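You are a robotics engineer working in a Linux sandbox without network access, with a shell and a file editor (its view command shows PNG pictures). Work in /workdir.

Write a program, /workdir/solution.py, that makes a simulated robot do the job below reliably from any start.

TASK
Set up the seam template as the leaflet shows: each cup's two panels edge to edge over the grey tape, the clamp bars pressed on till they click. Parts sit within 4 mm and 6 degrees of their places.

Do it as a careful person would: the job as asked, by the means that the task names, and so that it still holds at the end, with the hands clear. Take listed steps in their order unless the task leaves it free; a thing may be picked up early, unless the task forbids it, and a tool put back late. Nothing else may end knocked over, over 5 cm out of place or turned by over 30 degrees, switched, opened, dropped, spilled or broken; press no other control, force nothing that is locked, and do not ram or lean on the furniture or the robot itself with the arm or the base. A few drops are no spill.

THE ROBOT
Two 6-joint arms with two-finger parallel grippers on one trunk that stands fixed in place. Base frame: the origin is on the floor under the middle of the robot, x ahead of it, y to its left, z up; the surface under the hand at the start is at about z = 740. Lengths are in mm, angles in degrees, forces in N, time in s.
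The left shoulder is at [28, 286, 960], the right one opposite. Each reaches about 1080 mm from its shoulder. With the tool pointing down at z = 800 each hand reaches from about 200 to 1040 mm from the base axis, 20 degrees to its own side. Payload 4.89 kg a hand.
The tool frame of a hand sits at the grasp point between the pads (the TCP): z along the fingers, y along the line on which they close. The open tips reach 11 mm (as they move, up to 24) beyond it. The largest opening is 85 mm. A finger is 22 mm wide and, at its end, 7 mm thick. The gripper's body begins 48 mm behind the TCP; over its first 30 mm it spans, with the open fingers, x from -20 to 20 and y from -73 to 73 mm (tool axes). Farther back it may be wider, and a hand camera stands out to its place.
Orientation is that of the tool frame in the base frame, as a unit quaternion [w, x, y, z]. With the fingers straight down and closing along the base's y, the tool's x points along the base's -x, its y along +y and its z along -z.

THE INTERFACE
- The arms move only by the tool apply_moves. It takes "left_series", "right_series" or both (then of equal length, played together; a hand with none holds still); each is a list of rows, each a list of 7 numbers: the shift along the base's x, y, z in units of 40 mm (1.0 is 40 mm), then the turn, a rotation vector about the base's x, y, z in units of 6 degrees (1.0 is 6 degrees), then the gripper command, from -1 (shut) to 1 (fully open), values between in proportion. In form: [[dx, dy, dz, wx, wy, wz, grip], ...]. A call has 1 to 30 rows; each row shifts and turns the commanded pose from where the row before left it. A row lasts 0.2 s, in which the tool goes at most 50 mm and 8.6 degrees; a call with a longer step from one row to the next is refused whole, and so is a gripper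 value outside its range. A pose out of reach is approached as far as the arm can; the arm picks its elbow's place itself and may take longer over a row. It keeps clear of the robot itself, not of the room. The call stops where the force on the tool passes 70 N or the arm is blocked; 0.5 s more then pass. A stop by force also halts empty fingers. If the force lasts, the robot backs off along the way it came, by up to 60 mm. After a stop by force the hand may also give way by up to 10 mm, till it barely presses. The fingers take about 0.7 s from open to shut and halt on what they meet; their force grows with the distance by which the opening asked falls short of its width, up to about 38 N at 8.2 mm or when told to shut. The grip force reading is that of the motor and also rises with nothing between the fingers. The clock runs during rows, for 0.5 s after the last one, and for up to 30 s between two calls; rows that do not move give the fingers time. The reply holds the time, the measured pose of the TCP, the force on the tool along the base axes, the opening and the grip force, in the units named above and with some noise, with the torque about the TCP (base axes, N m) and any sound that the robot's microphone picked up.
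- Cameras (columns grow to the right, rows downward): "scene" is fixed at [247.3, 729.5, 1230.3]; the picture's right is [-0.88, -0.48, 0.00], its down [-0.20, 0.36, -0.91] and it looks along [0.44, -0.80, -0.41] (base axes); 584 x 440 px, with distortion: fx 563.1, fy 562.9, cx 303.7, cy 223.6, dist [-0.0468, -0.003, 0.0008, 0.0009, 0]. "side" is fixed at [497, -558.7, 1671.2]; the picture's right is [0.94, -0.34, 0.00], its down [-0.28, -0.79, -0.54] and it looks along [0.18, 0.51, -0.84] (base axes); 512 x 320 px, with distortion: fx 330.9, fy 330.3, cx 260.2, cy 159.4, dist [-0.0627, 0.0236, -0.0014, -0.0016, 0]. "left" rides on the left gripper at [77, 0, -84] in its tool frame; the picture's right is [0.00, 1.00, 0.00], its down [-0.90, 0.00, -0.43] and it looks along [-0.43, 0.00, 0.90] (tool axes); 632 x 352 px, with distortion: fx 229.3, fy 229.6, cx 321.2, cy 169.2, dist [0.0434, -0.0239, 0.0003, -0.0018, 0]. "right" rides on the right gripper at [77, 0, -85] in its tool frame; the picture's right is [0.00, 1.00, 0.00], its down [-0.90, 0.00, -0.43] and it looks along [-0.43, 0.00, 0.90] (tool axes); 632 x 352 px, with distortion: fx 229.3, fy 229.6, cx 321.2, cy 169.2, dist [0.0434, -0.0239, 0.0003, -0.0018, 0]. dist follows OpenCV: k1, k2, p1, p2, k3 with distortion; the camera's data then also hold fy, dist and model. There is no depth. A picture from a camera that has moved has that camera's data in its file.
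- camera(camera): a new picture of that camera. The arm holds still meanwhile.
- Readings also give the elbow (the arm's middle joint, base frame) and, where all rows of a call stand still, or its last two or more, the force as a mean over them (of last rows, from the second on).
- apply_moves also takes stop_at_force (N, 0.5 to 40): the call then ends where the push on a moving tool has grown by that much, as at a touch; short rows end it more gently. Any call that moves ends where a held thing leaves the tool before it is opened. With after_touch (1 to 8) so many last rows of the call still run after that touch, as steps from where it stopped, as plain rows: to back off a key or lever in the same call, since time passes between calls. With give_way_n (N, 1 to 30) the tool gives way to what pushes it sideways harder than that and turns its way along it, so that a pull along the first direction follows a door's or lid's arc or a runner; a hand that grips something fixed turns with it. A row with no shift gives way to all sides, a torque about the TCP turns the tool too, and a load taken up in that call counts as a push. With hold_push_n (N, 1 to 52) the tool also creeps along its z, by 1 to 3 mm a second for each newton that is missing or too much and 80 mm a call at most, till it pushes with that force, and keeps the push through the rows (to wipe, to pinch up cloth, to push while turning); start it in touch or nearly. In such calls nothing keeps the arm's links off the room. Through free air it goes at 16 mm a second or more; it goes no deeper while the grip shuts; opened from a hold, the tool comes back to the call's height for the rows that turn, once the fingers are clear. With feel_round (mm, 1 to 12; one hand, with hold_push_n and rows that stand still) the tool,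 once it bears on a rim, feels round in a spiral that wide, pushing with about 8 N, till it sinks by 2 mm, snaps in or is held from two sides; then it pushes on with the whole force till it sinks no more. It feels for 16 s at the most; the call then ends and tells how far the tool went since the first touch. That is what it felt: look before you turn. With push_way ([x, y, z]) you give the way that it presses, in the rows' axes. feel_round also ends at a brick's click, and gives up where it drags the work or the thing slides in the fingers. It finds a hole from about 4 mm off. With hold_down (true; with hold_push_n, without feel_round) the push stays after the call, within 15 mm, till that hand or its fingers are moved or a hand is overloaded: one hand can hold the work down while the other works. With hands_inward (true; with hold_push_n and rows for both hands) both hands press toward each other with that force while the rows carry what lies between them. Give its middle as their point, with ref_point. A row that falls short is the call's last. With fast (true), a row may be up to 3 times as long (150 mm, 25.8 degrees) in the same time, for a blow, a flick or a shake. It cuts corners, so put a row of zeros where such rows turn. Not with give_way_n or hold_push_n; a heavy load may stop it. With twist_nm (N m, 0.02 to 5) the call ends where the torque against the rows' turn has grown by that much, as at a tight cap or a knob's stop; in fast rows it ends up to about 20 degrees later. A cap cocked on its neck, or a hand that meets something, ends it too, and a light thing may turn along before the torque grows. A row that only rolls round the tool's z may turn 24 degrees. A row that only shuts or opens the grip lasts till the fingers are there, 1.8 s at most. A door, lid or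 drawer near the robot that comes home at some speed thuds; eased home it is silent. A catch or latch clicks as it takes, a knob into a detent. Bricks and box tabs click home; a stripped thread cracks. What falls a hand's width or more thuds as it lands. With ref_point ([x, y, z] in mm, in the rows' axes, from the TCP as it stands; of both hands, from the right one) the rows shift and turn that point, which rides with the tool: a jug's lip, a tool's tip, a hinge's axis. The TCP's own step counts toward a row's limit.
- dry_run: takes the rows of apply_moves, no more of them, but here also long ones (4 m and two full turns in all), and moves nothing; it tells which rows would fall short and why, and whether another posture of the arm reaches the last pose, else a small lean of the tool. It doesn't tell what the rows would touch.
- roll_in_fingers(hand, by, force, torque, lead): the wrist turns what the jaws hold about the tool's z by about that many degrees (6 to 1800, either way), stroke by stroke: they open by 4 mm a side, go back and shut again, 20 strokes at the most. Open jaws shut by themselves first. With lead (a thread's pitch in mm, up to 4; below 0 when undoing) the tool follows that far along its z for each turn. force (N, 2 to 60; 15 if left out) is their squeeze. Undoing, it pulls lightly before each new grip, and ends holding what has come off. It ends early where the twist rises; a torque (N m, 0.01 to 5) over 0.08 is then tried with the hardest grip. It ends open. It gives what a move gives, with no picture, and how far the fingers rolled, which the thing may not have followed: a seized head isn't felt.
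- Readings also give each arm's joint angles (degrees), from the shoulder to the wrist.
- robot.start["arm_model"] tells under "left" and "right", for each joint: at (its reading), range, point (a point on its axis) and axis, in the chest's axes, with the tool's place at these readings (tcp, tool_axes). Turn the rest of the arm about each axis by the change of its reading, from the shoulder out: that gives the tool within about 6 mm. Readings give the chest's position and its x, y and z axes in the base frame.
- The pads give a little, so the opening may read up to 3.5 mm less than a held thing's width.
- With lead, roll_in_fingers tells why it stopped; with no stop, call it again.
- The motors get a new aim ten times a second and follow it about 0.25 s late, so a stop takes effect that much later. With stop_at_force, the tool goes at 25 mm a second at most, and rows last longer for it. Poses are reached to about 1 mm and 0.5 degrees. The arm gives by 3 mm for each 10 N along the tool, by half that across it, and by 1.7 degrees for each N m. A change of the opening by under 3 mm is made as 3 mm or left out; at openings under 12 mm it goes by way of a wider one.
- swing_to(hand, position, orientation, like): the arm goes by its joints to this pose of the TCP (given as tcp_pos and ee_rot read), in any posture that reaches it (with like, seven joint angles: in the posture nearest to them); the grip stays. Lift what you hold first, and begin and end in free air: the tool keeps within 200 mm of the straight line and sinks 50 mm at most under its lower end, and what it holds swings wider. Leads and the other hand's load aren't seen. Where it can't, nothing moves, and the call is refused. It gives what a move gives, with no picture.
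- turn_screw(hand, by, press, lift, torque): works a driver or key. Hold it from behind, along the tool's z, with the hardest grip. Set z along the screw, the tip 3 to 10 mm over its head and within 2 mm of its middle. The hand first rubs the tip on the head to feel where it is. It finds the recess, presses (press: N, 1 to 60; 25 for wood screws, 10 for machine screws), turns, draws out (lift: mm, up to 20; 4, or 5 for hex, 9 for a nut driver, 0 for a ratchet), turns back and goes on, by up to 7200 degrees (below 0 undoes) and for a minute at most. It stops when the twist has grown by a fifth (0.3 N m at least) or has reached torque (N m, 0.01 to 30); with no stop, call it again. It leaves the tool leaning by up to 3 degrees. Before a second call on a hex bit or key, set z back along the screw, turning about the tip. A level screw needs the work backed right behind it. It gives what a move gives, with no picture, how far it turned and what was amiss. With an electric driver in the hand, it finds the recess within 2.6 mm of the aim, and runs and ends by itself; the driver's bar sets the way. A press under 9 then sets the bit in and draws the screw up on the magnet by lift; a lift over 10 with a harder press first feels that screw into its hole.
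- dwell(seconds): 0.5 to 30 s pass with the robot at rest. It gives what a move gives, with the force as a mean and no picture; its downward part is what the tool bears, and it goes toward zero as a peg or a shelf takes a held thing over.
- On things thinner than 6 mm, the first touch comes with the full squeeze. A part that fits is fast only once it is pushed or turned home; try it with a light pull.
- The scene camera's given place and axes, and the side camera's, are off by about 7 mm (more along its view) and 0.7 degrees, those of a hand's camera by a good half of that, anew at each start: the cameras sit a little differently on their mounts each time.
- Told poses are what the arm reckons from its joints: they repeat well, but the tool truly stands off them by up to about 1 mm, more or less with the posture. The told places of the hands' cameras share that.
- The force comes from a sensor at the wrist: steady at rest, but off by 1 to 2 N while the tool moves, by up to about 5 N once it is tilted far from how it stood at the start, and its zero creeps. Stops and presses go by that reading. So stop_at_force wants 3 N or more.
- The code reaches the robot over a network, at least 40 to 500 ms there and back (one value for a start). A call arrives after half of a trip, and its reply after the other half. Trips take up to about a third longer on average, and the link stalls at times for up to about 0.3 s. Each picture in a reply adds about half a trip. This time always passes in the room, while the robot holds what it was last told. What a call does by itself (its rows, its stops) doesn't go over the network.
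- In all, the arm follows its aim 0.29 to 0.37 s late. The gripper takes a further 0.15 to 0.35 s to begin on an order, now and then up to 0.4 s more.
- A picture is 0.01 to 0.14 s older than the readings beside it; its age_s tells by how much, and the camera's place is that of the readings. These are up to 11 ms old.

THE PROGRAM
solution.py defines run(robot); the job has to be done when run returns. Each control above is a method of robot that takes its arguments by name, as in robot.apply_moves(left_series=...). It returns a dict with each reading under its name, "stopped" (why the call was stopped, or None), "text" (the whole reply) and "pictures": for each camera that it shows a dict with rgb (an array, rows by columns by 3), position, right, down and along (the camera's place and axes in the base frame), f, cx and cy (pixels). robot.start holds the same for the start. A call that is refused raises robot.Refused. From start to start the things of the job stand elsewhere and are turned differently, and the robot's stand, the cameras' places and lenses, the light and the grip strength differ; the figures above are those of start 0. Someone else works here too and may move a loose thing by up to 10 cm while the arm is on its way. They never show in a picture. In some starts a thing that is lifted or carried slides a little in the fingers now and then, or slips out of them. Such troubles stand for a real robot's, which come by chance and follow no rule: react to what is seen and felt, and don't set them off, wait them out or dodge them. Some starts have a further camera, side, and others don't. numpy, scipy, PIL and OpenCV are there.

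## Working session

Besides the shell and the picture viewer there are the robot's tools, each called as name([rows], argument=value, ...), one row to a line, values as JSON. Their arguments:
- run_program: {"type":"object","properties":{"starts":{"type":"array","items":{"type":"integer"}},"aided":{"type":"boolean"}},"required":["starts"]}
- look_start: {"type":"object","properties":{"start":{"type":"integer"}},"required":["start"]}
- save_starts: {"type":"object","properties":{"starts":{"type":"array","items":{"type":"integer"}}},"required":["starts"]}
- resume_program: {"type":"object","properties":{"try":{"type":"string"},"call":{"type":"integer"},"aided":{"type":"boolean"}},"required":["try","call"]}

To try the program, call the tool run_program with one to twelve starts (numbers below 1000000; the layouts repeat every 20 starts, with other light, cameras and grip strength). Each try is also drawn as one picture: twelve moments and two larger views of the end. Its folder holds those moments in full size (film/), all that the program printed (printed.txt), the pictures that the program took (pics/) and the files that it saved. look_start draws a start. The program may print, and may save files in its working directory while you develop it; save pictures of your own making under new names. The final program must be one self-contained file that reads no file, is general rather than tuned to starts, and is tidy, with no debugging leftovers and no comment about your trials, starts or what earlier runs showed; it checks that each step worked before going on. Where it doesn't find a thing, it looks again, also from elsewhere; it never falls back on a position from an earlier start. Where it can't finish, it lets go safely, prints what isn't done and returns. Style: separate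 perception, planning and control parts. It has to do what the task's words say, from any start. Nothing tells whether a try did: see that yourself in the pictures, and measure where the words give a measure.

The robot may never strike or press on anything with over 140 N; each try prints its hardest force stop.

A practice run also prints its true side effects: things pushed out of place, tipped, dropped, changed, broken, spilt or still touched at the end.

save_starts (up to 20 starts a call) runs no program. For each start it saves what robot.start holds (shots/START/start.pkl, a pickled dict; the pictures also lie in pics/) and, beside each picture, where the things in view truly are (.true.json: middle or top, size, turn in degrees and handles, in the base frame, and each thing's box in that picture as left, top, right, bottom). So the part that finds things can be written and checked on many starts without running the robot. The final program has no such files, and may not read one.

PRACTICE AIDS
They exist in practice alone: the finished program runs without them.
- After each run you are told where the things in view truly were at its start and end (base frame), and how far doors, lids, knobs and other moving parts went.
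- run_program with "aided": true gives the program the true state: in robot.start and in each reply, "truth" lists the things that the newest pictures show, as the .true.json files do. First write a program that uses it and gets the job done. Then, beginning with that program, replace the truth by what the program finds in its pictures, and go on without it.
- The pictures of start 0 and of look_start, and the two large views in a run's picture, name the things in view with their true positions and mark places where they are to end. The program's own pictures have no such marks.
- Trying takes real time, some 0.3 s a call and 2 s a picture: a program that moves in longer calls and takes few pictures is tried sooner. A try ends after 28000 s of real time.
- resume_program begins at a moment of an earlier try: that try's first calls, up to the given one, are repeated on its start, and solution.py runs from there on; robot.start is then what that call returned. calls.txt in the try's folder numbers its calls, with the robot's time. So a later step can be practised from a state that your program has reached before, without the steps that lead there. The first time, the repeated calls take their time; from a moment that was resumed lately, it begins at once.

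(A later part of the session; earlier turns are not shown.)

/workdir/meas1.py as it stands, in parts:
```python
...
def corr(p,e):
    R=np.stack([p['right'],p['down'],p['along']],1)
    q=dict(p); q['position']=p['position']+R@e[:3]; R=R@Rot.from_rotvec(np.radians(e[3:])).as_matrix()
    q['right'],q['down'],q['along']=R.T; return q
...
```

```bash
mkdir -p /workdir/src && cd /workdir/src && cat > a_models.py <<'EOF'
"""Set up the seam template: lay each cup's two panels edge to edge, then clamp them.

The parts are, in this order: geometry, the shapes of the things, perception (hand cameras),
planning, control and the job itself. Lengths are in mm, angles in degrees, forces in N.
A pose is a 4 x 4 matrix in the base frame.
"""
from collections import namedtuple
from functools import lru_cache

import cv2
import numpy as np
from numpy.linalg import inv, norm
from scipy.ndimage import gaussian_filter1d
from scipy.spatial.transform import Rotation

# ======================================================================================
# Geometry
# ======================================================================================


def frame(x=0.0, y=0.0, z=0.0, yaw=0.0, pitch=0.0, roll=0.0):
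    pose = np.eye(4)
    pose[:3, :3] = Rotation.from_euler("ZYX", [yaw, pitch, roll], degrees=True).as_matrix()
    pose[:3, 3] = x, y, z
    return pose


def small_move(step):
    """The pose for a shift (first three numbers) and a rotation vector (last three)."""
    pose = np.eye(4)
    pose[:3, :3] = cv2.Rodrigues(np.radians(step[3:6]))[0]
    pose[:3, 3] = step[:3]
    return pose


def carry(pose, points):
    return np.asarray(points, float) @ pose[:3, :3].T + pose[:3, 3]


def raised(pose, height):
    return frame(z=height) @ pose


def yaw_of(pose):
    return np.degrees(np.arctan2(pose[1, 0], pose[0, 0]))


def tilt_of(pose):
    return np.degrees(np.arccos(np.clip(pose[2, 2], -1, 1)))


def turn_between(first, second):
    return Rotation.from_matrix(second[:3, :3] @ first[:3, :3].T).as_rotvec(degrees=True)


def rectangle(x0, x1, y0, y1):
    return np.array([(x0, y0), (x1, y0), (x1, y1), (x0, y1)], float)


def along_line(start, end, spacing, margin=0.0):
    """Evenly spaced points on a line, keeping a margin from its ends."""
    start, end = np.asarray(start, float), np.asarray(end, float)
    length = norm(end - start)
    count = max(1, round((length - 2 * margin) / spacing))
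    distance = margin + (np.arange(count) + 0.5) / count * (length - 2 * margin)
    return start + np.outer(distance / length, end - start)


class Prism:
    """A convex outline (anticlockwise) extruded along z, with sample points on its edges."""

    def __init__(self, outline, bottom, top):
        self.outline = np.asarray(outline, float)
        self.bottom, self.top = bottom, top
        count = len(self.outline)
        low = np.c_[self.outline, np.full(count, bottom)]
        high = np.c_[self.outline, np.full(count, top)]
        self.corners = np.vstack([low, high])
        sides = np.cross(np.roll(low, -1, 0) - low, (0, 0, 1))
        self.normals = np.vstack([sides / norm(sides, axis=1)[:, None], (0, 0, -1), (0, 0, 1)])
        self.offsets = np.r_[(self.normals[:count] * low).sum(1), -bottom, top]
        points, tangents, faces = [], [], []
        for i in range(count):
            j = (i + 1) % count
            for start, end, pair in ((low[i], low[j], (i, count)),
                                     (high[i], high[j], (i, count + 1)),
                                     (low[j], high[j], (i, j))):
                line = along_line(start, end, 2.5, min(1.0, norm(end - start) / 4))
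                points.append(line)
                tangents += [(end - start) / norm(end - start)] * len(line)
                faces += [pair] * len(line)
        self.points = np.vstack(points)
        self.tangents, self.faces = np.array(tangents), np.array(faces)

    def distance(self, points):
        """How far the points lie outside (below 0: inside)."""
        return (points @ self.normals.T - self.offsets).max(-1)

    def entry(self, eye, points, margin=0.0):
        """Where the rays from the eye enter: 0 at the eye, 1 at the points, inf for a miss."""
        slope = (points - eye) @ self.normals.T
        slope[np.abs(slope) < 1e-9] = 1e-9
        cut = (self.offsets + margin - self.normals @ eye) / slope
        first = np.where(slope < 0, cut, -np.inf).max(-1)
        last = np.where(slope > 0, cut, np.inf).min(-1)
        return np.where((first < last) & (last > 0), first, np.inf)

    def rim(self, eye):
        """The edge points that bound the prism as seen from the eye: places, tangents, outward."""
        facing = self.normals @ eye > self.offsets
        on_rim = facing[self.faces[:, 0]] != facing[self.faces[:, 1]]
        outward = self.normals[self.faces[on_rim]].sum(1)
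        return self.points[on_rim], self.tangents[on_rim], outward


# ======================================================================================
# The shapes of the things
# ======================================================================================

TABLE_HEIGHT = 740.0
BOARD_THICKNESS = 8.0

# The template's frame lies in the middle of its top face: x along the seams, away from the
# printed names, y toward the black cup. The cups are listed in the leaflet's order.
PLATE = Prism(rectangle(-90, 90, -195, 195), -8.0, 0.0)
CUPS = {"black": 130.0, "beige": 0.0, "pink": -130.0}
TAPE_HALF_WIDTH = 6.0
PRINTED_OUTLINE = np.array([
    (59.9, 0.0), (57.8, 12.3), (34.6, 31.4), (2.5, 48.6), (-27.0, 57.1), (-47.5, 31.1),
    (-59.9, 0.0), (-53.5, -12.4), (-32.8, -29.1), (-4.4, -40.4), (20.5, -42.6), (45.4, -31.0),
    (56.5, -15.5)])
PIN_ALONG, PIN_ACROSS, PIN_SHOULDER, PIN_HEIGHT = 72.0, 22.0, 5.0, 14.0
PIN = Prism([(6.5 * np.cos(a), 6.5 * np.sin(a)) for a in np.arange(8) * np.pi / 4], 0.0, PIN_HEIGHT)
PIN_PLACES = [frame(x, cup + y) for cup in CUPS.values()
              for x in (-PIN_ALONG, PIN_ALONG) for y in (-PIN_ACROSS, PIN_ACROSS)]

# A panel's frame lies on its underside, in the middle of its straight edge; a bar's in the
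# middle of its underside, x along it. The fingers close along y, over `width`, with their tips
# at height `tip` and about one of the `grips` (x, y).
Shape = namedtuple("Shape", "name prisms width tip grips")
WIDE = Shape("wide panel",
             [Prism([(58, 0), (56, 12), (33, 30), (2, 47), (-26, 55), (-46, 30), (-58, 0)], 0, 5)],
             54.6, -0.8, [(-22, 27.3), (-30, 27.3)])
SLIM = Shape("slim panel",
             [Prism([(-58, 0), (-52, -12), (-31, -28), (-4, -39), (20, -41), (44, -30), (55, -15),
                     (58, 0)], 0, 5)],
             41.0, -0.8, [(12, -20.5), (24, -20.5), (0, -20.2)])
BAR = Shape("clamp bar",
            [Prism(rectangle(-83, 83, -8, 8), 0, 5), Prism(rectangle(-45, 45, -6, 6), 5, 19)],
            12.0, 6.5, [(0, 0), (-16, 0), (16, 0), (-30, 0), (30, 0)])

FINGERS_DOWN = np.diag([-1.0, 1.0, -1.0, 1.0])
FINGER_WIDTH, FINGER_THICKNESS, PAD_LENGTH, FULL_OPENING = 22.0, 7.0, 38.0, 85.0


def tip_reach(gap):
    """How far the fingertips stand beyond the TCP at this opening."""
    return np.interp(gap, [0, 12, 25, 41, 55, 70, 85], [24.0, 24.3, 23.9, 22.3, 19.9, 16.2, 10.7])


@lru_cache(maxsize=None)
def finger_solids(gap):
    """The pads and their links at this opening, as (prism, pose in the tool frame)."""
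    pad, tip = gap / 2, float(tip_reach(gap))
    root = tip - PAD_LENGTH
    sections = [
        ([(pad, root), (pad + 12, root), (pad + FINGER_THICKNESS, tip), (pad, tip)], 11.0),
        ([(pad + 1, root - 12), (pad + 26, root - 22), (pad + 26, root - 4), (pad + 12, root + 14),
          (pad + 1, root)], 14.0),
        ([(6, -60), (66, -60), (pad + 26, root - 4), (pad + 3, root - 4)], 20.0)]
    across = np.array([[0, 0, 1, 0], [1, 0, 0, 0], [0, 1, 0, 0], [0, 0, 0, 1]], float)
    return [(Prism(cv2.convexHull(np.float32(outline))[:, 0], -half, half), frame(yaw=turn) @ across)
            for outline, half in sections for turn in (0, 180)]


class Part:
    """A loose part and what is known of it; its pose is None while it is not found."""

    def __init__(self, shape, colour):
        self.shape, self.colour, self.pose = shape, colour, None
        self.clamped = False

    def __str__(self):
        return self.shape.name if self.shape is BAR else f"{self.colour} {self.shape.name}"

    def solids(self, pose=None):
        return [(prism, self.pose if pose is None else pose) for prism in self.shape.prisms]

    def corners(self, pose=None):
        return np.vstack([carry(place, prism.corners) for prism, place in self.solids(pose)])

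    def middle(self, pose=None):
        return self.corners(pose).mean(0)


EOF
cat > b_perception.py <<'EOF'
# ======================================================================================
# Perception
# ======================================================================================

Edges = namedtuple("Edges", "view points pixels normals tried")
Fit = namedtuple("Fit", "pose support count edges")


class Camera:
    """A hand's camera: its told place on the tool, the error of that, and its white."""

    def __init__(self, picture, tool):
        self.mount = inv(tool) @ told_pose(picture)
        self.correction = np.eye(4)
        self.white = np.full(3, np.percentile(picture["rgb"], 95))


def told_pose(picture):
    pose = np.eye(4)
    axes = np.column_stack([picture[name] for name in ("right", "down", "along")])
    pose[:3, :3] = Rotation.from_matrix(axes).as_matrix()
    pose[:3, 3] = picture["position"]
    return pose


class View:
    """One picture of a hand's camera, scaled so that the template's plate is white."""

    MAX_RADIUS = 1.35

    def __init__(self, picture, camera, gap):
        self.picture, self.camera = picture, camera
        self.told = told_pose(picture)
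        self.pose = self.told @ camera.correction
        self.tool = self.told @ inv(camera.mount)
        self.rgb = (picture["rgb"] / camera.white).astype(np.float32)
        self.fingers = [(prism, self.tool @ place) for prism, place in finger_solids(round(gap))]

    def project(self, points, pose=None):
        """Pixels of the points; those outside the lens's good circle fall far off the picture."""
        local = carry(inv(self.pose if pose is None else pose), points)
        depth = np.maximum(local[..., 2], 1e-3)
        x, y = local[..., 0] / depth, local[..., 1] / depth
        k1, k2, p1, p2, k3 = self.picture.get("dist", np.zeros(5))
        r2 = np.minimum(x * x + y * y, 1.2 * self.MAX_RADIUS ** 2)
        gain = 1 + r2 * (k1 + r2 * (k2 + r2 * k3))
        u = x * gain + 2 * p1 * x * y + p2 * (r2 + 2 * x * x)
        v = y * gain + 2 * p2 * x * y + p1 * (r2 + 2 * y * y)
        f = self.picture["f"]
        return np.stack([f * u + self.picture["cx"],
                         self.picture.get("fy", f) * v + self.picture["cy"]], -1)

    def entry(self, solids, points, margin):
        """Where the lines of sight to the points first meet one of the solids (1: at the point)."""
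        first = np.full(points.shape[:-1], np.inf)
        for prism, pose in solids:
            back = inv(pose)
            eye = carry(back, self.pose[:3, 3])
            first = np.minimum(first, prism.entry(eye, carry(back, points), margin))
        return first

    def shows(self, points):
        """Which points lie in the picture and clear of the fingers."""
        local = carry(inv(self.pose), points)
        pixels = self.project(points)
        height, width = self.rgb.shape[:2]
        shown = norm(local[..., :2], axis=-1) < self.MAX_RADIUS * local[..., 2]
        shown &= ((pixels > 4) & (pixels < (width - 5, height - 5))).all(-1)
        shown[shown] = np.isinf(self.entry(self.fingers, points[shown], 1.5))
        return shown

    def sample(self, image, pixels):
        grid = np.float32(pixels.reshape(len(pixels), -1, 2))
        values = cv2.remap(image, grid, None, cv2.INTER_CUBIC, borderMode=cv2.BORDER_REPLICATE)
        return values.reshape(pixels.shape[:-1] + image.shape[2:])

    def plan(self, height, cell, radius):
        """The picture laid onto a level plane: the cells' places, colours and which are shown."""
        eye, along = self.pose[:3, 3], self.pose[:3, 2]
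        middle = eye + along * (height - eye[2]) / along[2]
        steps = np.arange(-radius, radius, cell)
        x, y = np.meshgrid(middle[0] + steps, middle[1] + steps)
        places = np.stack([x, y, np.full_like(x, height)], -1)
        smooth = cv2.GaussianBlur(self.rgb, (0, 0), 0.8)
        return places, self.sample(smooth, self.project(places)), self.shows(places)


def colour_mask(rgb, colour):
    """Which of these white-balanced colours are the named one."""
    red, green, blue = np.moveaxis(np.maximum(rgb, 0) + 0.02, -1, 0)
    bluish = (blue > 1.45 * red) & (blue > 1.2 * green) & (blue - red > 0.1)
    warm = (red > 1.1 * green) & (red > 0.25)
    if colour == "blue":
        return bluish
    if colour == "pink":
        return warm & (red > 1.25 * green) & (blue > 0.95 * green)
    if colour == "beige":
        return warm & (blue < 0.9 * green)
    return (green < 0.27) & (red < 0.3) & ~bluish


def picture_normals(view, pose, points, tangents, outward):
    """Pixels of edge points, and the unit normals of the edges there, pointing outward."""
    pixels = view.project(carry(pose, points))
    run = view.project(carry(pose, points + 0.1 * tangents)) - pixels
    normals = run[:, ::-1] * (1, -1) / (norm(run, axis=1)[:, None] + 1e-9)
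    side = ((view.project(carry(pose, points + 0.1 * outward)) - pixels) * normals).sum(1)
    return pixels, normals * np.where(side < 0, -1, 1)[:, None]


PROFILE_STEP = 0.25


def profiles(view, image, pixels, normals, reach):
    """The image's values across each edge, and their offsets in pixels."""
    offsets = np.arange(-reach - 3, reach + 3.01, PROFILE_STEP)
    across = pixels[:, None] + normals[:, None] * offsets[:, None]
    run = (normals[:, ::-1] * (1, -1))[:, None]
    return np.mean([view.sample(image, across + k * run) for k in (-1, 0, 1)], 0), offsets


def nearest_peaks(response, offsets, reach, floor):
    """The offset of each row's best peak, near ones preferred, and which rows have one."""
    before, here, after = response[:, :-2], response[:, 1:-1], response[:, 2:]
    offsets = offsets[1:-1]
    peak = (here >= before) & (here > after) & (here > floor) & (np.abs(offsets) <= reach)
    best = np.where(peak, here * (1 - 0.6 * (offsets / reach) ** 2), -1).argmax(1)
    at = np.arange(len(best)), best
    curve = np.minimum(before[at] - 2 * here[at] + after[at], -1e-9)
    return offsets[best] + PROFILE_STEP * 0.5 * (before[at] - after[at]) / curve, peak[at]


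def slope(values, sigma, order=1):
    return gaussian_filter1d(values, sigma / PROFILE_STEP, 1, order) / PROFILE_STEP ** order


def misfit(edges, pose, camera_pose=None):
    pixels = edges.view.project(carry(pose, edges.points), camera_pose)
    return ((pixels - edges.pixels) * edges.normals).sum(1)


def solve(residuals, start, slack, scale):
    """Robust least squares on pixel residuals; each unknown is held near 0 within its slack."""
    x = np.array(start, float)
    spring = (0.5 / np.asarray(slack, float)) ** 2
    for _ in range(5):
        r = residuals(x)
        jacobian = np.column_stack([(residuals(x + d) - r) / 0.01 for d in 0.01 * np.eye(len(x))])
        weighted = jacobian / (1 + (r / scale) ** 2)[:, None] ** 2
        x -= np.linalg.solve(weighted.T @ jacobian + np.diag(spring), weighted.T @ r + spring * x)
    return x


def fit_pose(find_edges, views, guess, slack, reaches):
    """Move a model from the guess until its edges lie on those in the views."""
    step, pose = np.zeros(6), guess
    for reach in reaches:
        found = [find_edges(view, pose, reach) for view in views]
        if sum(len(edges.points) for edges in found) < 12:
            return Fit(pose, 0.0, sum(edges.tried for edges in found), found)

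        def residuals(x):
            return np.concatenate([misfit(edges, guess @ small_move(x)) for edges in found])

        step = solve(residuals, step, slack, 0.6 * reach)
        pose = guess @ small_move(step)
    tried = sum(edges.tried for edges in found)
    return Fit(pose, (np.abs(residuals(step)) < 1.0).sum() / tried, tried, found)


def best_match(image, draw, yaws):
    """Correlate the image with draw(yaw) for each yaw; give the best score, cell and yaw."""
    results = []
    for yaw in yaws:
        score = cv2.filter2D(image, -1, draw(yaw), borderType=cv2.BORDER_CONSTANT)
        results.append((score.max(), np.unravel_index(score.argmax(), score.shape), yaw))
    return max(results, key=lambda result: result[0])


def draw_outline(canvas, outline, yaw, cell, value):
    """Fill an outline, turned by yaw about the canvas's middle."""
    turned = carry(frame(yaw=yaw), np.c_[outline, np.zeros(len(outline))])[:, :2]
    corners = np.int32(np.round((turned / cell + len(canvas) // 2) * 16))
    return cv2.fillConvexPoly(canvas, corners, value, shift=4)


# ---- The template ---------------------------------------------------------------------


@lru_cache(maxsize=None)
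def template_marks():
    """Points on the print and the border: places, tangents (bright side on the right), lines."""
    marks = []
    for cup in CUPS.values():
        outline = PRINTED_OUTLINE + (0, cup)
        marks += [(a, b, True) for a, b in zip(outline, np.roll(outline, -1, 0))]
        marks += [((88, cup + TAPE_HALF_WIDTH), (-88, cup + TAPE_HALF_WIDTH), False),
                  ((-88, cup - TAPE_HALF_WIDTH), (88, cup - TAPE_HALF_WIDTH), False)]
    marks += [((-90, -195), (-90, 195), False), ((-90, 195), (90, 195), False),
              ((90, -195), (-90, -195), False)]
    points, tangents, is_line = [], [], []
    for start, end, line in marks:
        row = along_line((*start, 0), (*end, 0), 3.0, 2.0)
        run = np.subtract((*end, 0), (*start, 0))
        if line or run[0] == 0:
            row = row[np.abs(row[:, 1:2] - list(CUPS.values())).min(1) > TAPE_HALF_WIDTH + 2]
        points.append(row)
        tangents += [run / norm(run)] * len(row)
        is_line += [line] * len(row)
    return np.vstack(points), np.array(tangents), np.array(is_line)


def fit_template(views, guess, solids, slack=(20, 20, 0.3, 0.02, 0.02, 5), reaches=(6, 3, 1.5)):
    """Fit the template to the views, leaving out what the solids cover."""
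    marks, tangents, is_line = template_marks()

    def find_edges(view, pose, reach):
        places = carry(pose, marks)
        free = view.shows(places)
        free[free] = np.isinf(view.entry(solids, places[free], 3.0))
        if not free.any():
            return Edges(view, marks[free], np.zeros((0, 2)), np.zeros((0, 2)), 0)
        bright_side = np.cross(tangents[free], (0, 0, 1))
        pixels, normals = picture_normals(view, pose, marks[free], tangents[free], bright_side)
        values, offsets = profiles(view, view.rgb[..., 1:].mean(2), pixels, normals, reach)
        response = np.where(is_line[free, None], slope(values, 1.0, 2), slope(values, 0.7))
        shift, found = nearest_peaks(response / values.max(1)[:, None], offsets, reach, 0.02)
        pixels = pixels + normals * shift[:, None]
        return Edges(view, marks[free][found], pixels[found], normals[found], free.sum())

    return fit_pose(find_edges, views, guess, slack, reaches)


def search_template(view, height, solids=(), yaws=range(0, 180, 3)):
    """Look all over a view for the template: a bright plate with three tapes. Give the best fit."""
    cell = 3.0
    places, rgb, shown = view.plan(height, cell, 480)
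    light = np.log(np.maximum(rgb[..., 1:].mean(2), 0.05))
    weight = np.float32(shown)

    def band(image, sigma):
        return (cv2.GaussianBlur(image * weight, (0, 0), sigma)
                / (cv2.GaussianBlur(weight, (0, 0), sigma) + 1e-3))

    contrast = np.clip(band(light, 0.6) - band(light, 5), -0.15, 0.15) * weight

    def draw(yaw):
        canvas = np.zeros((161, 161), np.float32)
        draw_outline(canvas, PLATE.outline, yaw, cell, 1.0)
        for cup in CUPS.values():
            draw_outline(canvas, rectangle(-90, 90, cup - 5, cup + 5), yaw, cell, -0.5)
        return canvas - cv2.GaussianBlur(canvas, (0, 0), 5)

    _, at, yaw = best_match(contrast, draw, yaws)
    fits = [fit_template([view], frame(*places[at], yaw + turn), solids,
                         (20, 20, 10, 1, 1, 5), (8, 5, 3, 1.5)) for turn in (0, 180)]
    return max(fits, key=lambda fit: fit.support)


def plate_colour(view, template):
    """The colour, as the camera gives it, of the template's bare plate."""
    x, y = np.meshgrid(np.arange(-60, 61, 10), np.arange(-185, 186, 10))
    places = carry(template, np.c_[x.ravel(), y.ravel(), np.zeros(x.size)])
    colours = view.sample(view.picture["rgb"], view.project(places[view.shows(places)]))
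    brightness = colours.sum(1)
    return np.median(colours[brightness >= np.median(brightness)], 0)


def fit_mount(fits, height):
    """From fits of the template in several views: the camera's correction, the template's pose
    and the median misfit. The template's height is known; that settles the camera's."""
    first = fits[0].pose
    guess = frame(first[0, 3], first[1, 3], height, yaw_of(first))
    found = [fit.edges[0] for fit in fits]

    def residuals(x):
        pose = guess @ small_move([x[6], x[7], 0, 0, 0, x[8]])
        return np.concatenate([misfit(edges, pose, edges.view.told @ small_move(x))
                               for edges in found])

    x = np.zeros(9)
    for scale in (20, 5, 1.5):
        x = solve(residuals, x, (4, 4, 4, 0.4, 0.4, 0.4, 50, 50, 10), scale)
    pose = guess @ small_move([x[6], x[7], 0, 0, 0, x[8]])
    return small_move(x), pose, np.percentile(np.abs(residuals(x)), 85)


# ---- Panels and bars ------------------------------------------------------------------


def face_colour(view, part, pose, solids):
    """The colour of the part's middle as this view shows it, and the share that has its name."""
    prism = part.shape.prisms[-1]
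    middle = prism.corners.mean(0)
    places = carry(pose, np.vstack([middle + k * (prism.points - middle) for k in (0.3, 0.65)]))
    places = places[view.shows(places)]
    places = places[view.entry(solids, places, 0.0) > 1]
    if len(places) < 10:
        return None, 0.0
    colours = view.sample(cv2.blur(view.rgb, (3, 3)), view.project(places))
    named = colour_mask(colours, part.colour)
    return (np.median(colours[named], 0) if named.sum() >= 5 else None), named.mean()


def fit_part(views, part, guess, others, slack, reaches=(6, 3, 1.5)):
    """Fit a part's silhouette, leaving out where other parts hide it or look like it."""
    solids = [solid for other in others for solid in other.solids()]
    alike = [solid for other in others if other.colour == part.colour for solid in other.solids()]
    strangeness = {}
    for view in views:
        colour = face_colour(view, part, guess, solids)[0]
        if part.colour == "black":
            strangeness[view] = view.rgb.mean(2)
        elif colour is not None:
            colour = colour / norm(colour)
            strangeness[view] = norm(view.rgb - (view.rgb @ colour)[..., None] * colour, axis=2)

    def find_edges(view, pose, reach):
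        eye = carry(inv(pose), view.pose[:3, 3])
        rims = []
        for prism in part.shape.prisms:
            rim = prism.rim(eye)
            outer = np.ones(len(rim[0]), bool)
            for other in part.shape.prisms:
                if other is not prism:
                    outer &= np.isinf(other.entry(eye, rim[0], 0.2))
            rims.append([column[outer] for column in rim])
        points, tangents, outward = (np.vstack(column) for column in zip(*rims))
        places = carry(pose, points)
        free = view.shows(places) & (view.entry(solids, places, 1.0) > 1)
        free &= np.isinf(view.entry(alike, places, 3.0))
        if view not in strangeness or not free.any():
            return Edges(view, points[:0], np.zeros((0, 2)), np.zeros((0, 2)), free.sum())
        pixels, normals = picture_normals(view, pose, points[free], tangents[free], outward[free])
        values, offsets = profiles(view, strangeness[view], pixels, normals, reach)
        rise = slope(values, 0.7)
        inside = np.roll(gaussian_filter1d(values, 3, 1), 10, 1)
        limit = 0.3 if part.colour == "black" else 0.05
        response = np.sqrt(np.maximum(rise, 0)) * (inside < limit + 1.5 * rise)
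        shift, found = nearest_peaks(response, offsets, reach, 0.1)
        pixels = pixels + normals * shift[:, None]
        return Edges(view, points[free][found], pixels[found], normals[found], free.sum())

    fit = fit_pose(find_edges, views, guess, slack, reaches)
    if face_colour(views[0], part, fit.pose, solids)[1] < 0.6:
        return fit._replace(support=0.0)
    return fit


def search_part(view, part, others, height):
    """Guesses of the part's pose from a view, the likeliest first, leaving out the known parts."""
    cell = 2.0
    places, rgb, shown = view.plan(height + 5, cell, min(1.6 * (view.pose[2, 3] - height), 420))
    marked = colour_mask(rgb, part.colour) & shown
    solids = [solid for other in others for solid in other.solids()]
    shown[marked] = np.isinf(view.entry(solids, places[marked], 3.0))
    evidence = np.float32(np.where(marked, 1, -1) * shown)
    outline = part.shape.prisms[0].outline
    size = 2 * int(np.abs(outline).max() / cell + 8) + 1

    @lru_cache(maxsize=None)
    def draw(yaw):
        inside = draw_outline(np.zeros((size, size), np.float32), outline, yaw, cell, 1.0)
        ring = cv2.dilate(inside, np.ones((11, 11))) - cv2.dilate(inside, np.ones((3, 3)))
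        return 0.5 * (inside / inside.sum() - ring / ring.sum())

    yaws = range(0, 180, 4) if part.shape is BAR else range(0, 360, 5)
    for _ in range(3):
        if (evidence > 0).sum() * cell ** 2 < 0.4 * cv2.contourArea(np.float32(outline)):
            return
        score, at, yaw = best_match(evidence, draw, yaws)
        if score < 0.45:
            return
        guess = frame(*places[at][:2], height, yaw)
        yield guess
        taken = part.shape.prisms[0].distance(carry(inv(guess), places) * (1, 1, 0)) < 3
        evidence[taken] = 0


EOF
cd ..; cat src/a_models.py src/b_perception.py > perc.py; cat > t1.py <<'EOF'
from perc import *
import pickle,time
S=pickle.load(open('shots/0/start.pkl','rb'))
def toolpose(r,h):
    q=r[h+'_ee_rot']; P=np.eye(4); P[:3,:3]=Rotation.from_quat([*q[1:],q[0]]).as_matrix(); P[:3,3]=r[h+'_tcp_pos']; return P
cams={h:Camera(S['pictures'][h],toolpose(S,h)) for h in('left','right')}
L=pickle.load(open('runs/003_start0/log.pkl','rb'))
gaps=[85,85,0]+[85]*8
fits=[]
for (t,c,o),g in zip(L,gaps):
    v=View(o['pictures'][c],cams[c],g); t0=time.time()
    if v.pose[2,2]>-.7: continue
    f=search_template(v,756.)
    print(c,np.round(f.pose[:3,3],1),round(yaw_of(f.pose),2),round(f.support,2),f.count,round(time.time()-t0,2),plate_colour(v,f.pose) if f.support>.6 else '')
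    if c=='left' and f.support>.6: fits.append(f)
cor,T,e=fit_mount(fits,756.); print(np.round(cor,4),T[:3,3],yaw_of(T),e)
cams['left'].correction=cor; cams['left'].white=plate_colour(fits[0].edges[0].view,T)
pickle.dump(cams,open('tmp/cams0.pkl','wb'))
L5=pickle.load(open('runs/005_start0/log.pkl','rb'))
L5=[o['pictures'][c] for t,c,o in L5 if c=='left']
ims=[]
for p,g in [(L[1][2]['pictures']['left'],85),(L[2][2]['pictures']['left'],0),(L5[0],54.4),(L5[1],58.9),(L5[8],28),(L5[-1],12)]:
    v=View(p,cams['left'],g)
    yy,xx=np.mgrid[:352,:632]; K=np.array([[p['f'],0,p['cx']],[0,p['fy'],p['cy']],[0,0,1]])
    n=cv2.undistortPoints(np.float32(np.stack([xx,yy],-1).reshape(-1,1,2)),K,p['dist']).reshape(-1,2)
    pts=carry(v.pose,np.c_[n,np.ones(len(n))]*200); m=v.shows(pts).reshape(352,632)
    im=cv2.resize((np.clip(v.rgb,0,1.3)**.6*200).astype(np.uint8)[:,:,::-1],None,fx=1.4,fy=1.4); m=cv2.resize(m.astype(np.uint8),None,fx=1.4,fy=1.4)
    cv2.drawContours(im,cv2.findContours(m,cv2.RETR_LIST,cv2.CHAIN_APPROX_NONE)[0],-1,(0,0,255),1); ims.append(im)
cv2.imwrite('tmp/a.png',np.vstack([np.hstack(ims[i:i+2]) for i in (0,2,4)]))
EOF
python3 t1.py
```

```text
left [786.2 -46.  761.6] -0.31 1.0 767 0.88 [160. 178. 188.]
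left [786.2 -45.1 761.7] -0.33 0.99 489 0.77 [164. 184. 195.]
left [771.4  85.4 757.5] -0.36 0.35 631 0.78 
left [784.5 -43.7 761.1] -0.33 1.0 319 0.72 [148. 164. 174.]
left [784.4 -46.6 761. ] -0.37 1.0 512 0.72 [148. 167. 176.]
left [807.7 210.4 756.4] -179.46 0.21 648 0.76 
left [785.  -47.4 760.4] -0.34 0.99 342 0.66 [175. 194. 204.]
right [812.4 -42.6 757.9] 179.14 0.6 246 0.56 
right [785.8 -45.1 755.1] -0.21 1.0 743 0.7 [178. 215. 234.]
[[ 1.0000e+00  3.4000e-03  8.3000e-03 -1.3424e+00]
 [-3.4000e-03  1.0000e+00 -1.3000e-03 -3.1325e+00]
 [-8.3000e-03  1.3000e-03  1.0000e+00  3.8027e+00]
 [ 0.0000e+00  0.0000e+00  0.0000e+00  1.0000e+00]] [785.57364385 -45.13952769 756.        ] 0.050586108098426584 0.3244562793073686
```

View /workdir/tmp/a.png

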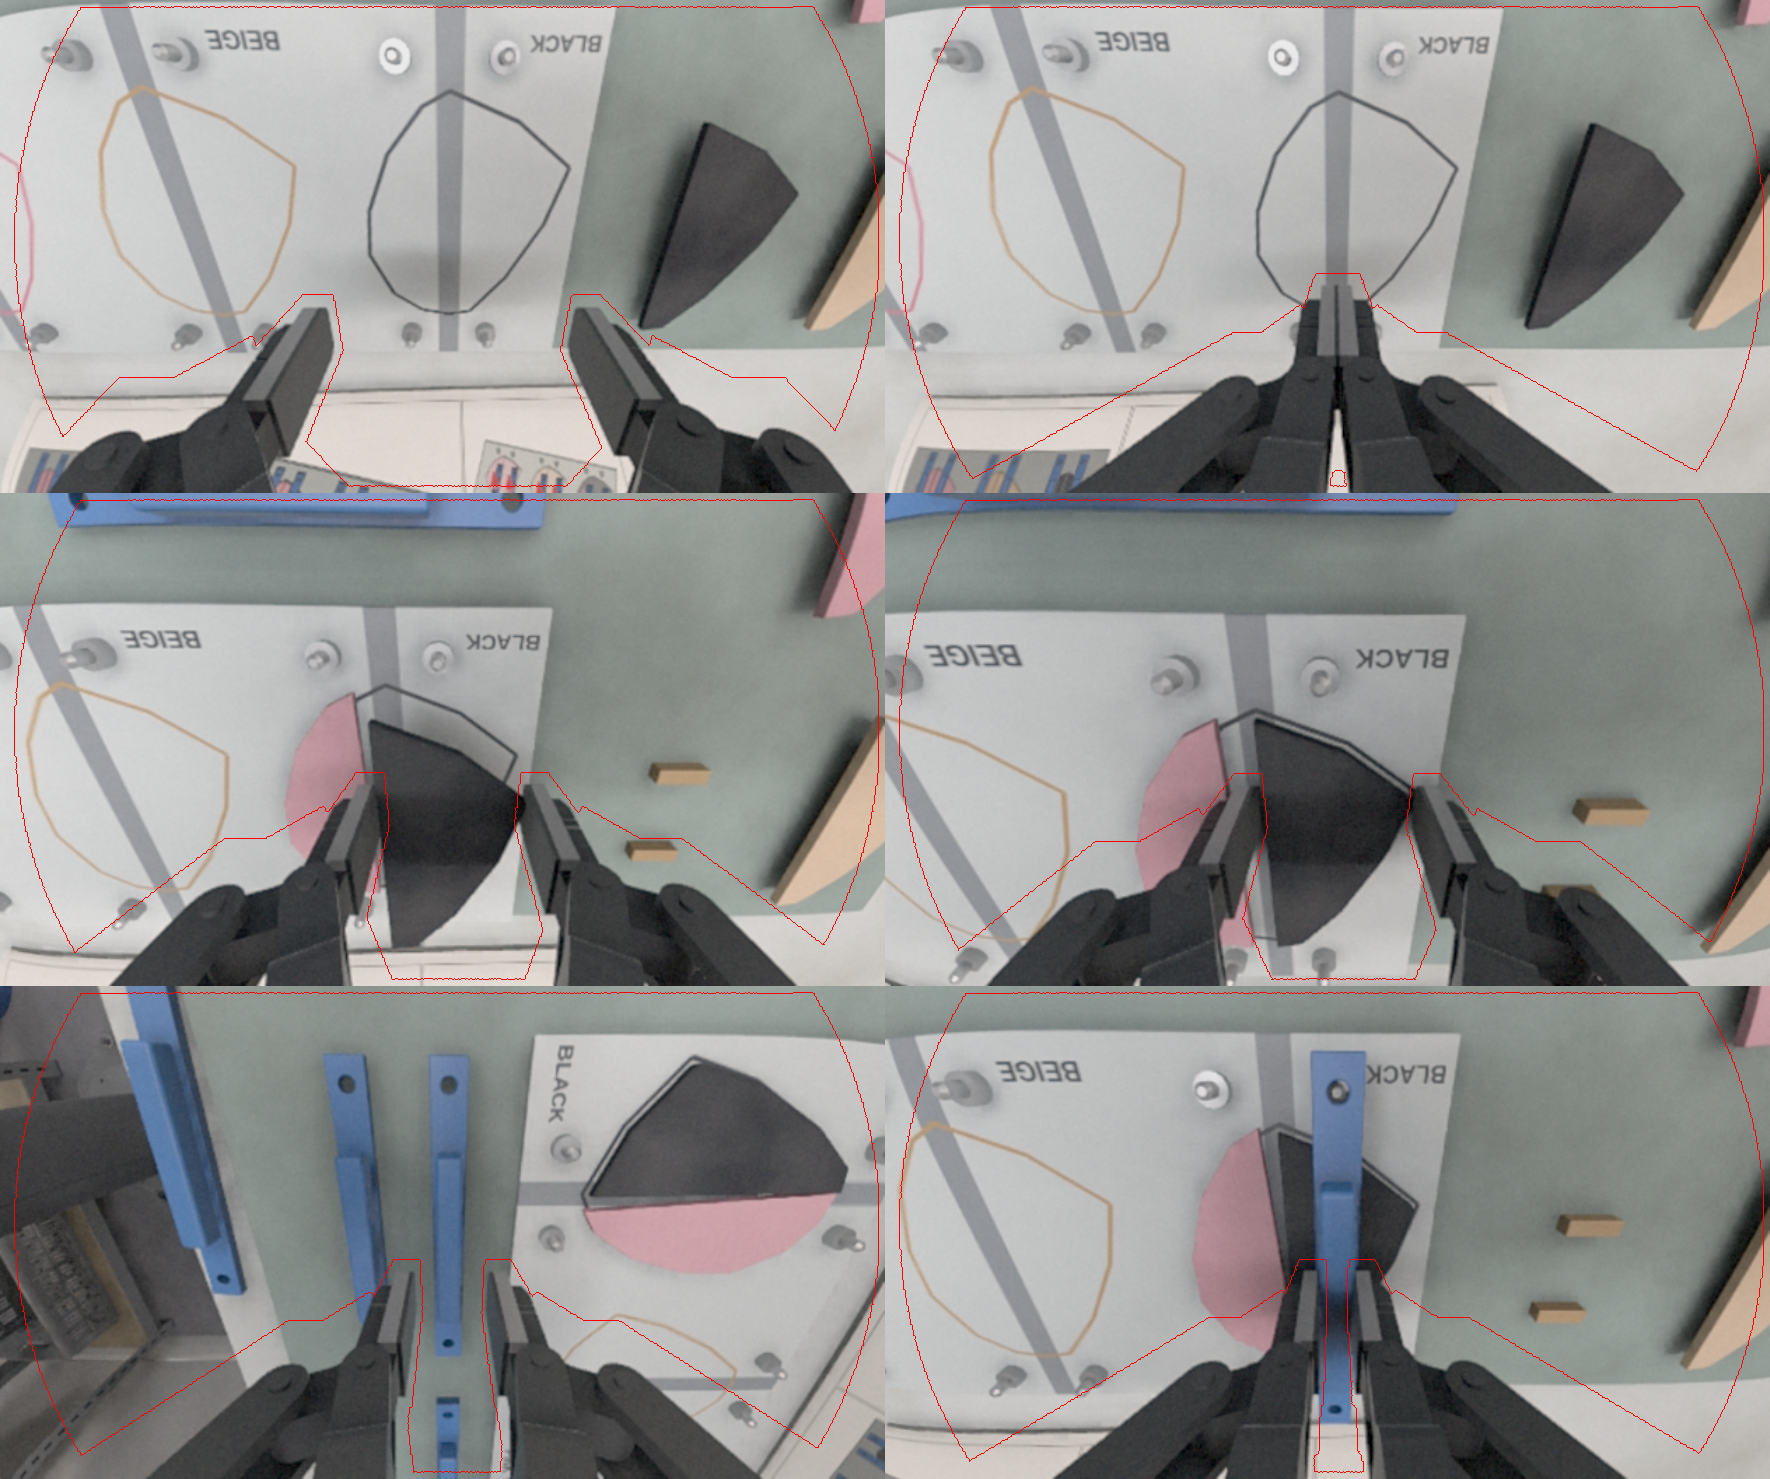

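```bash
cd /workdir; ls; ls src runs; cat src/a_models.py
```

```text
lib0.py
meas1.py
mont.py
perc.py
pics
runs
shots
solution.py
src
start0
t1.py
tmp
vis0.py
runs:
002_start1
003_start0
004_start0
005_start0
006_start0
007_start0
008_start0

src:
a_models.py
b_perception.py
"""Set up the seam template: lay each cup's two panels edge to edge, then clamp them.

The parts are, in this order: geometry, the shapes of the things, perception (hand cameras),
planning, control and the job itself. Lengths are in mm, angles in degrees, forces in N.
A pose is a 4 x 4 matrix in the base frame.
"""
from collections import namedtuple
from functools import lru_cache

import cv2
import numpy as np
from numpy.linalg import inv, norm
from scipy.ndimage import gaussian_filter1d
from scipy.spatial.transform import Rotation

# ======================================================================================
# Geometry
# ======================================================================================


def frame(x=0.0, y=0.0, z=0.0, yaw=0.0, pitch=0.0, roll=0.0):
    pose = np.eye(4)
    pose[:3, :3] = Rotation.from_euler("ZYX", [yaw, pitch, roll], degrees=True).as_matrix()
    pose[:3, 3] = x, y, z
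    return pose


def small_move(step):
    """The pose for a shift (first three numbers) and a rotation vector (last three)."""
    pose = np.eye(4)
    pose[:3, :3] = cv2.Rodrigues(np.radians(step[3:6]))[0]
    pose[:3, 3] = step[:3]
    return pose


def carry(pose, points):
    return np.asarray(points, float) @ pose[:3, :3].T + pose[:3, 3]


def raised(pose, height):
    return frame(z=height) @ pose


def yaw_of(pose):
    return np.degrees(np.arctan2(pose[1, 0], pose[0, 0]))


def tilt_of(pose):
    return np.degrees(np.arccos(np.clip(pose[2, 2], -1, 1)))


def turn_between(first, second):
    return Rotation.from_matrix(second[:3, :3] @ first[:3, :3].T).as_rotvec(degrees=True)


def rectangle(x0, x1, y0, y1):
    return np.array([(x0, y0), (x1, y0), (x1, y1), (x0, y1)], float)


def along_line(start, end, spacing, margin=0.0):
    """Evenly spaced points on a line, keeping a margin from its ends."""
    start, end = np.asarray(start, float), np.asarray(end, float)
    length = norm(end - start)
    count = max(1, round((length - 2 * margin) / spacing))
    distance = margin + (np.arange(count) + 0.5) / count * (length - 2 * margin)
    return start + np.outer(distance / length, end - start)


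class Prism:
    """A convex outline (anticlockwise) extruded along z, with sample points on its edges."""

    def __init__(self, outline, bottom, top):
        self.outline = np.asarray(outline, float)
        self.bottom, self.top = bottom, top
        count = len(self.outline)
        low = np.c_[self.outline, np.full(count, bottom)]
        high = np.c_[self.outline, np.full(count, top)]
        self.corners = np.vstack([low, high])
        sides = np.cross(np.roll(low, -1, 0) - low, (0, 0, 1))
        self.normals = np.vstack([sides / norm(sides, axis=1)[:, None], (0, 0, -1), (0, 0, 1)])
        self.offsets = np.r_[(self.normals[:count] * low).sum(1), -bottom, top]
        points, tangents, faces = [], [], []
        for i in range(count):
            j = (i + 1) % count
            for start, end, pair in ((low[i], low[j], (i, count)),
                                     (high[i], high[j], (i, count + 1)),
                                     (low[j], high[j], (i, j))):
                line = along_line(start, end, 2.5, min(1.0, norm(end - start) / 4))
                points.append(line)
                tangents += [(end - start) / norm(end - start)] * len(line)
                faces += [pair] * len(line)
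        self.points = np.vstack(points)
        self.tangents, self.faces = np.array(tangents), np.array(faces)

    def distance(self, points):
        """How far the points lie outside (below 0: inside)."""
        return (points @ self.normals.T - self.offsets).max(-1)

    def entry(self, eye, points, margin=0.0):
        """Where the rays from the eye enter: 0 at the eye, 1 at the points, inf for a miss."""
        slope = (points - eye) @ self.normals.T
        slope[np.abs(slope) < 1e-9] = 1e-9
        cut = (self.offsets + margin - self.normals @ eye) / slope
        first = np.where(slope < 0, cut, -np.inf).max(-1)
        last = np.where(slope > 0, cut, np.inf).min(-1)
        return np.where((first < last) & (last > 0), first, np.inf)

    def rim(self, eye):
        """The edge points that bound the prism as seen from the eye: places, tangents, outward."""
        facing = self.normals @ eye > self.offsets
        on_rim = facing[self.faces[:, 0]] != facing[self.faces[:, 1]]
        outward = self.normals[self.faces[on_rim]].sum(1)
        return self.points[on_rim], self.tangents[on_rim], outward


# ======================================================================================
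# The shapes of the things
# ======================================================================================

TABLE_HEIGHT = 740.0
BOARD_THICKNESS = 8.0

# The template's frame lies in the middle of its top face: x along the seams, away from the
# printed names, y toward the black cup. The cups are listed in the leaflet's order.
PLATE = Prism(rectangle(-90, 90, -195, 195), -8.0, 0.0)
CUPS = {"black": 130.0, "beige": 0.0, "pink": -130.0}
TAPE_HALF_WIDTH = 6.0
PRINTED_OUTLINE = np.array([
    (59.9, 0.0), (57.8, 12.3), (34.6, 31.4), (2.5, 48.6), (-27.0, 57.1), (-47.5, 31.1),
    (-59.9, 0.0), (-53.5, -12.4), (-32.8, -29.1), (-4.4, -40.4), (20.5, -42.6), (45.4, -31.0),
    (56.5, -15.5)])
PIN_ALONG, PIN_ACROSS, PIN_SHOULDER, PIN_HEIGHT = 72.0, 22.0, 5.0, 14.0
PIN = Prism([(6.5 * np.cos(a), 6.5 * np.sin(a)) for a in np.arange(8) * np.pi / 4], 0.0, PIN_HEIGHT)
PIN_PLACES = [frame(x, cup + y) for cup in CUPS.values()
              for x in (-PIN_ALONG, PIN_ALONG) for y in (-PIN_ACROSS, PIN_ACROSS)]

# A panel's frame lies on its underside, in the middle of its straight edge; a bar's in the
# middle of its underside, x along it. The fingers close along y, over `width`, with their tips
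# at height `tip` and about one of the `grips` (x, y).
Shape = namedtuple("Shape", "name prisms width tip grips")
WIDE = Shape("wide panel",
             [Prism([(58, 0), (56, 12), (33, 30), (2, 47), (-26, 55), (-46, 30), (-58, 0)], 0, 5)],
             54.6, -0.8, [(-22, 27.3), (-30, 27.3)])
SLIM = Shape("slim panel",
             [Prism([(-58, 0), (-52, -12), (-31, -28), (-4, -39), (20, -41), (44, -30), (55, -15),
                     (58, 0)], 0, 5)],
             41.0, -0.8, [(12, -20.5), (24, -20.5), (0, -20.2)])
BAR = Shape("clamp bar",
            [Prism(rectangle(-83, 83, -8, 8), 0, 5), Prism(rectangle(-45, 45, -6, 6), 5, 19)],
            12.0, 6.5, [(0, 0), (-16, 0), (16, 0), (-30, 0), (30, 0)])

FINGERS_DOWN = np.diag([-1.0, 1.0, -1.0, 1.0])
FINGER_WIDTH, FINGER_THICKNESS, PAD_LENGTH, FULL_OPENING = 22.0, 7.0, 38.0, 85.0


def tip_reach(gap):
    """How far the fingertips stand beyond the TCP at this opening."""
    return np.interp(gap, [0, 12, 25, 41, 55, 70, 85], [24.0, 24.3, 23.9, 22.3, 19.9, 16.2, 10.7])


@lru_cache(maxsize=None)
def finger_solids(gap):
    """The pads and their links at this opening, as (prism, pose in the tool frame)."""
    pad, tip = gap / 2, float(tip_reach(gap))
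    root = tip - PAD_LENGTH
    sections = [
        ([(pad, root), (pad + 12, root), (pad + FINGER_THICKNESS, tip), (pad, tip)], 11.0),
        ([(pad + 1, root - 12), (pad + 26, root - 22), (pad + 26, root - 4), (pad + 12, root + 14),
          (pad + 1, root)], 14.0),
        ([(6, -60), (66, -60), (pad + 26, root - 4), (pad + 3, root - 4)], 20.0)]
    across = np.array([[0, 0, 1, 0], [1, 0, 0, 0], [0, 1, 0, 0], [0, 0, 0, 1]], float)
    return [(Prism(cv2.convexHull(np.float32(outline))[:, 0], -half, half), frame(yaw=turn) @ across)
            for outline, half in sections for turn in (0, 180)]


class Part:
    """A loose part and what is known of it; its pose is None while it is not found."""

    def __init__(self, shape, colour):
        self.shape, self.colour, self.pose = shape, colour, None
        self.clamped = False

    def __str__(self):
        return self.shape.name if self.shape is BAR else f"{self.colour} {self.shape.name}"

    def solids(self, pose=None):
        return [(prism, self.pose if pose is None else pose) for prism in self.shape.prisms]

    def corners(self, pose=None):
        return np.vstack([carry(place, prism.corners) for prism, place in self.solids(pose)])

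    def middle(self, pose=None):
        return self.corners(pose).mean(0)
```

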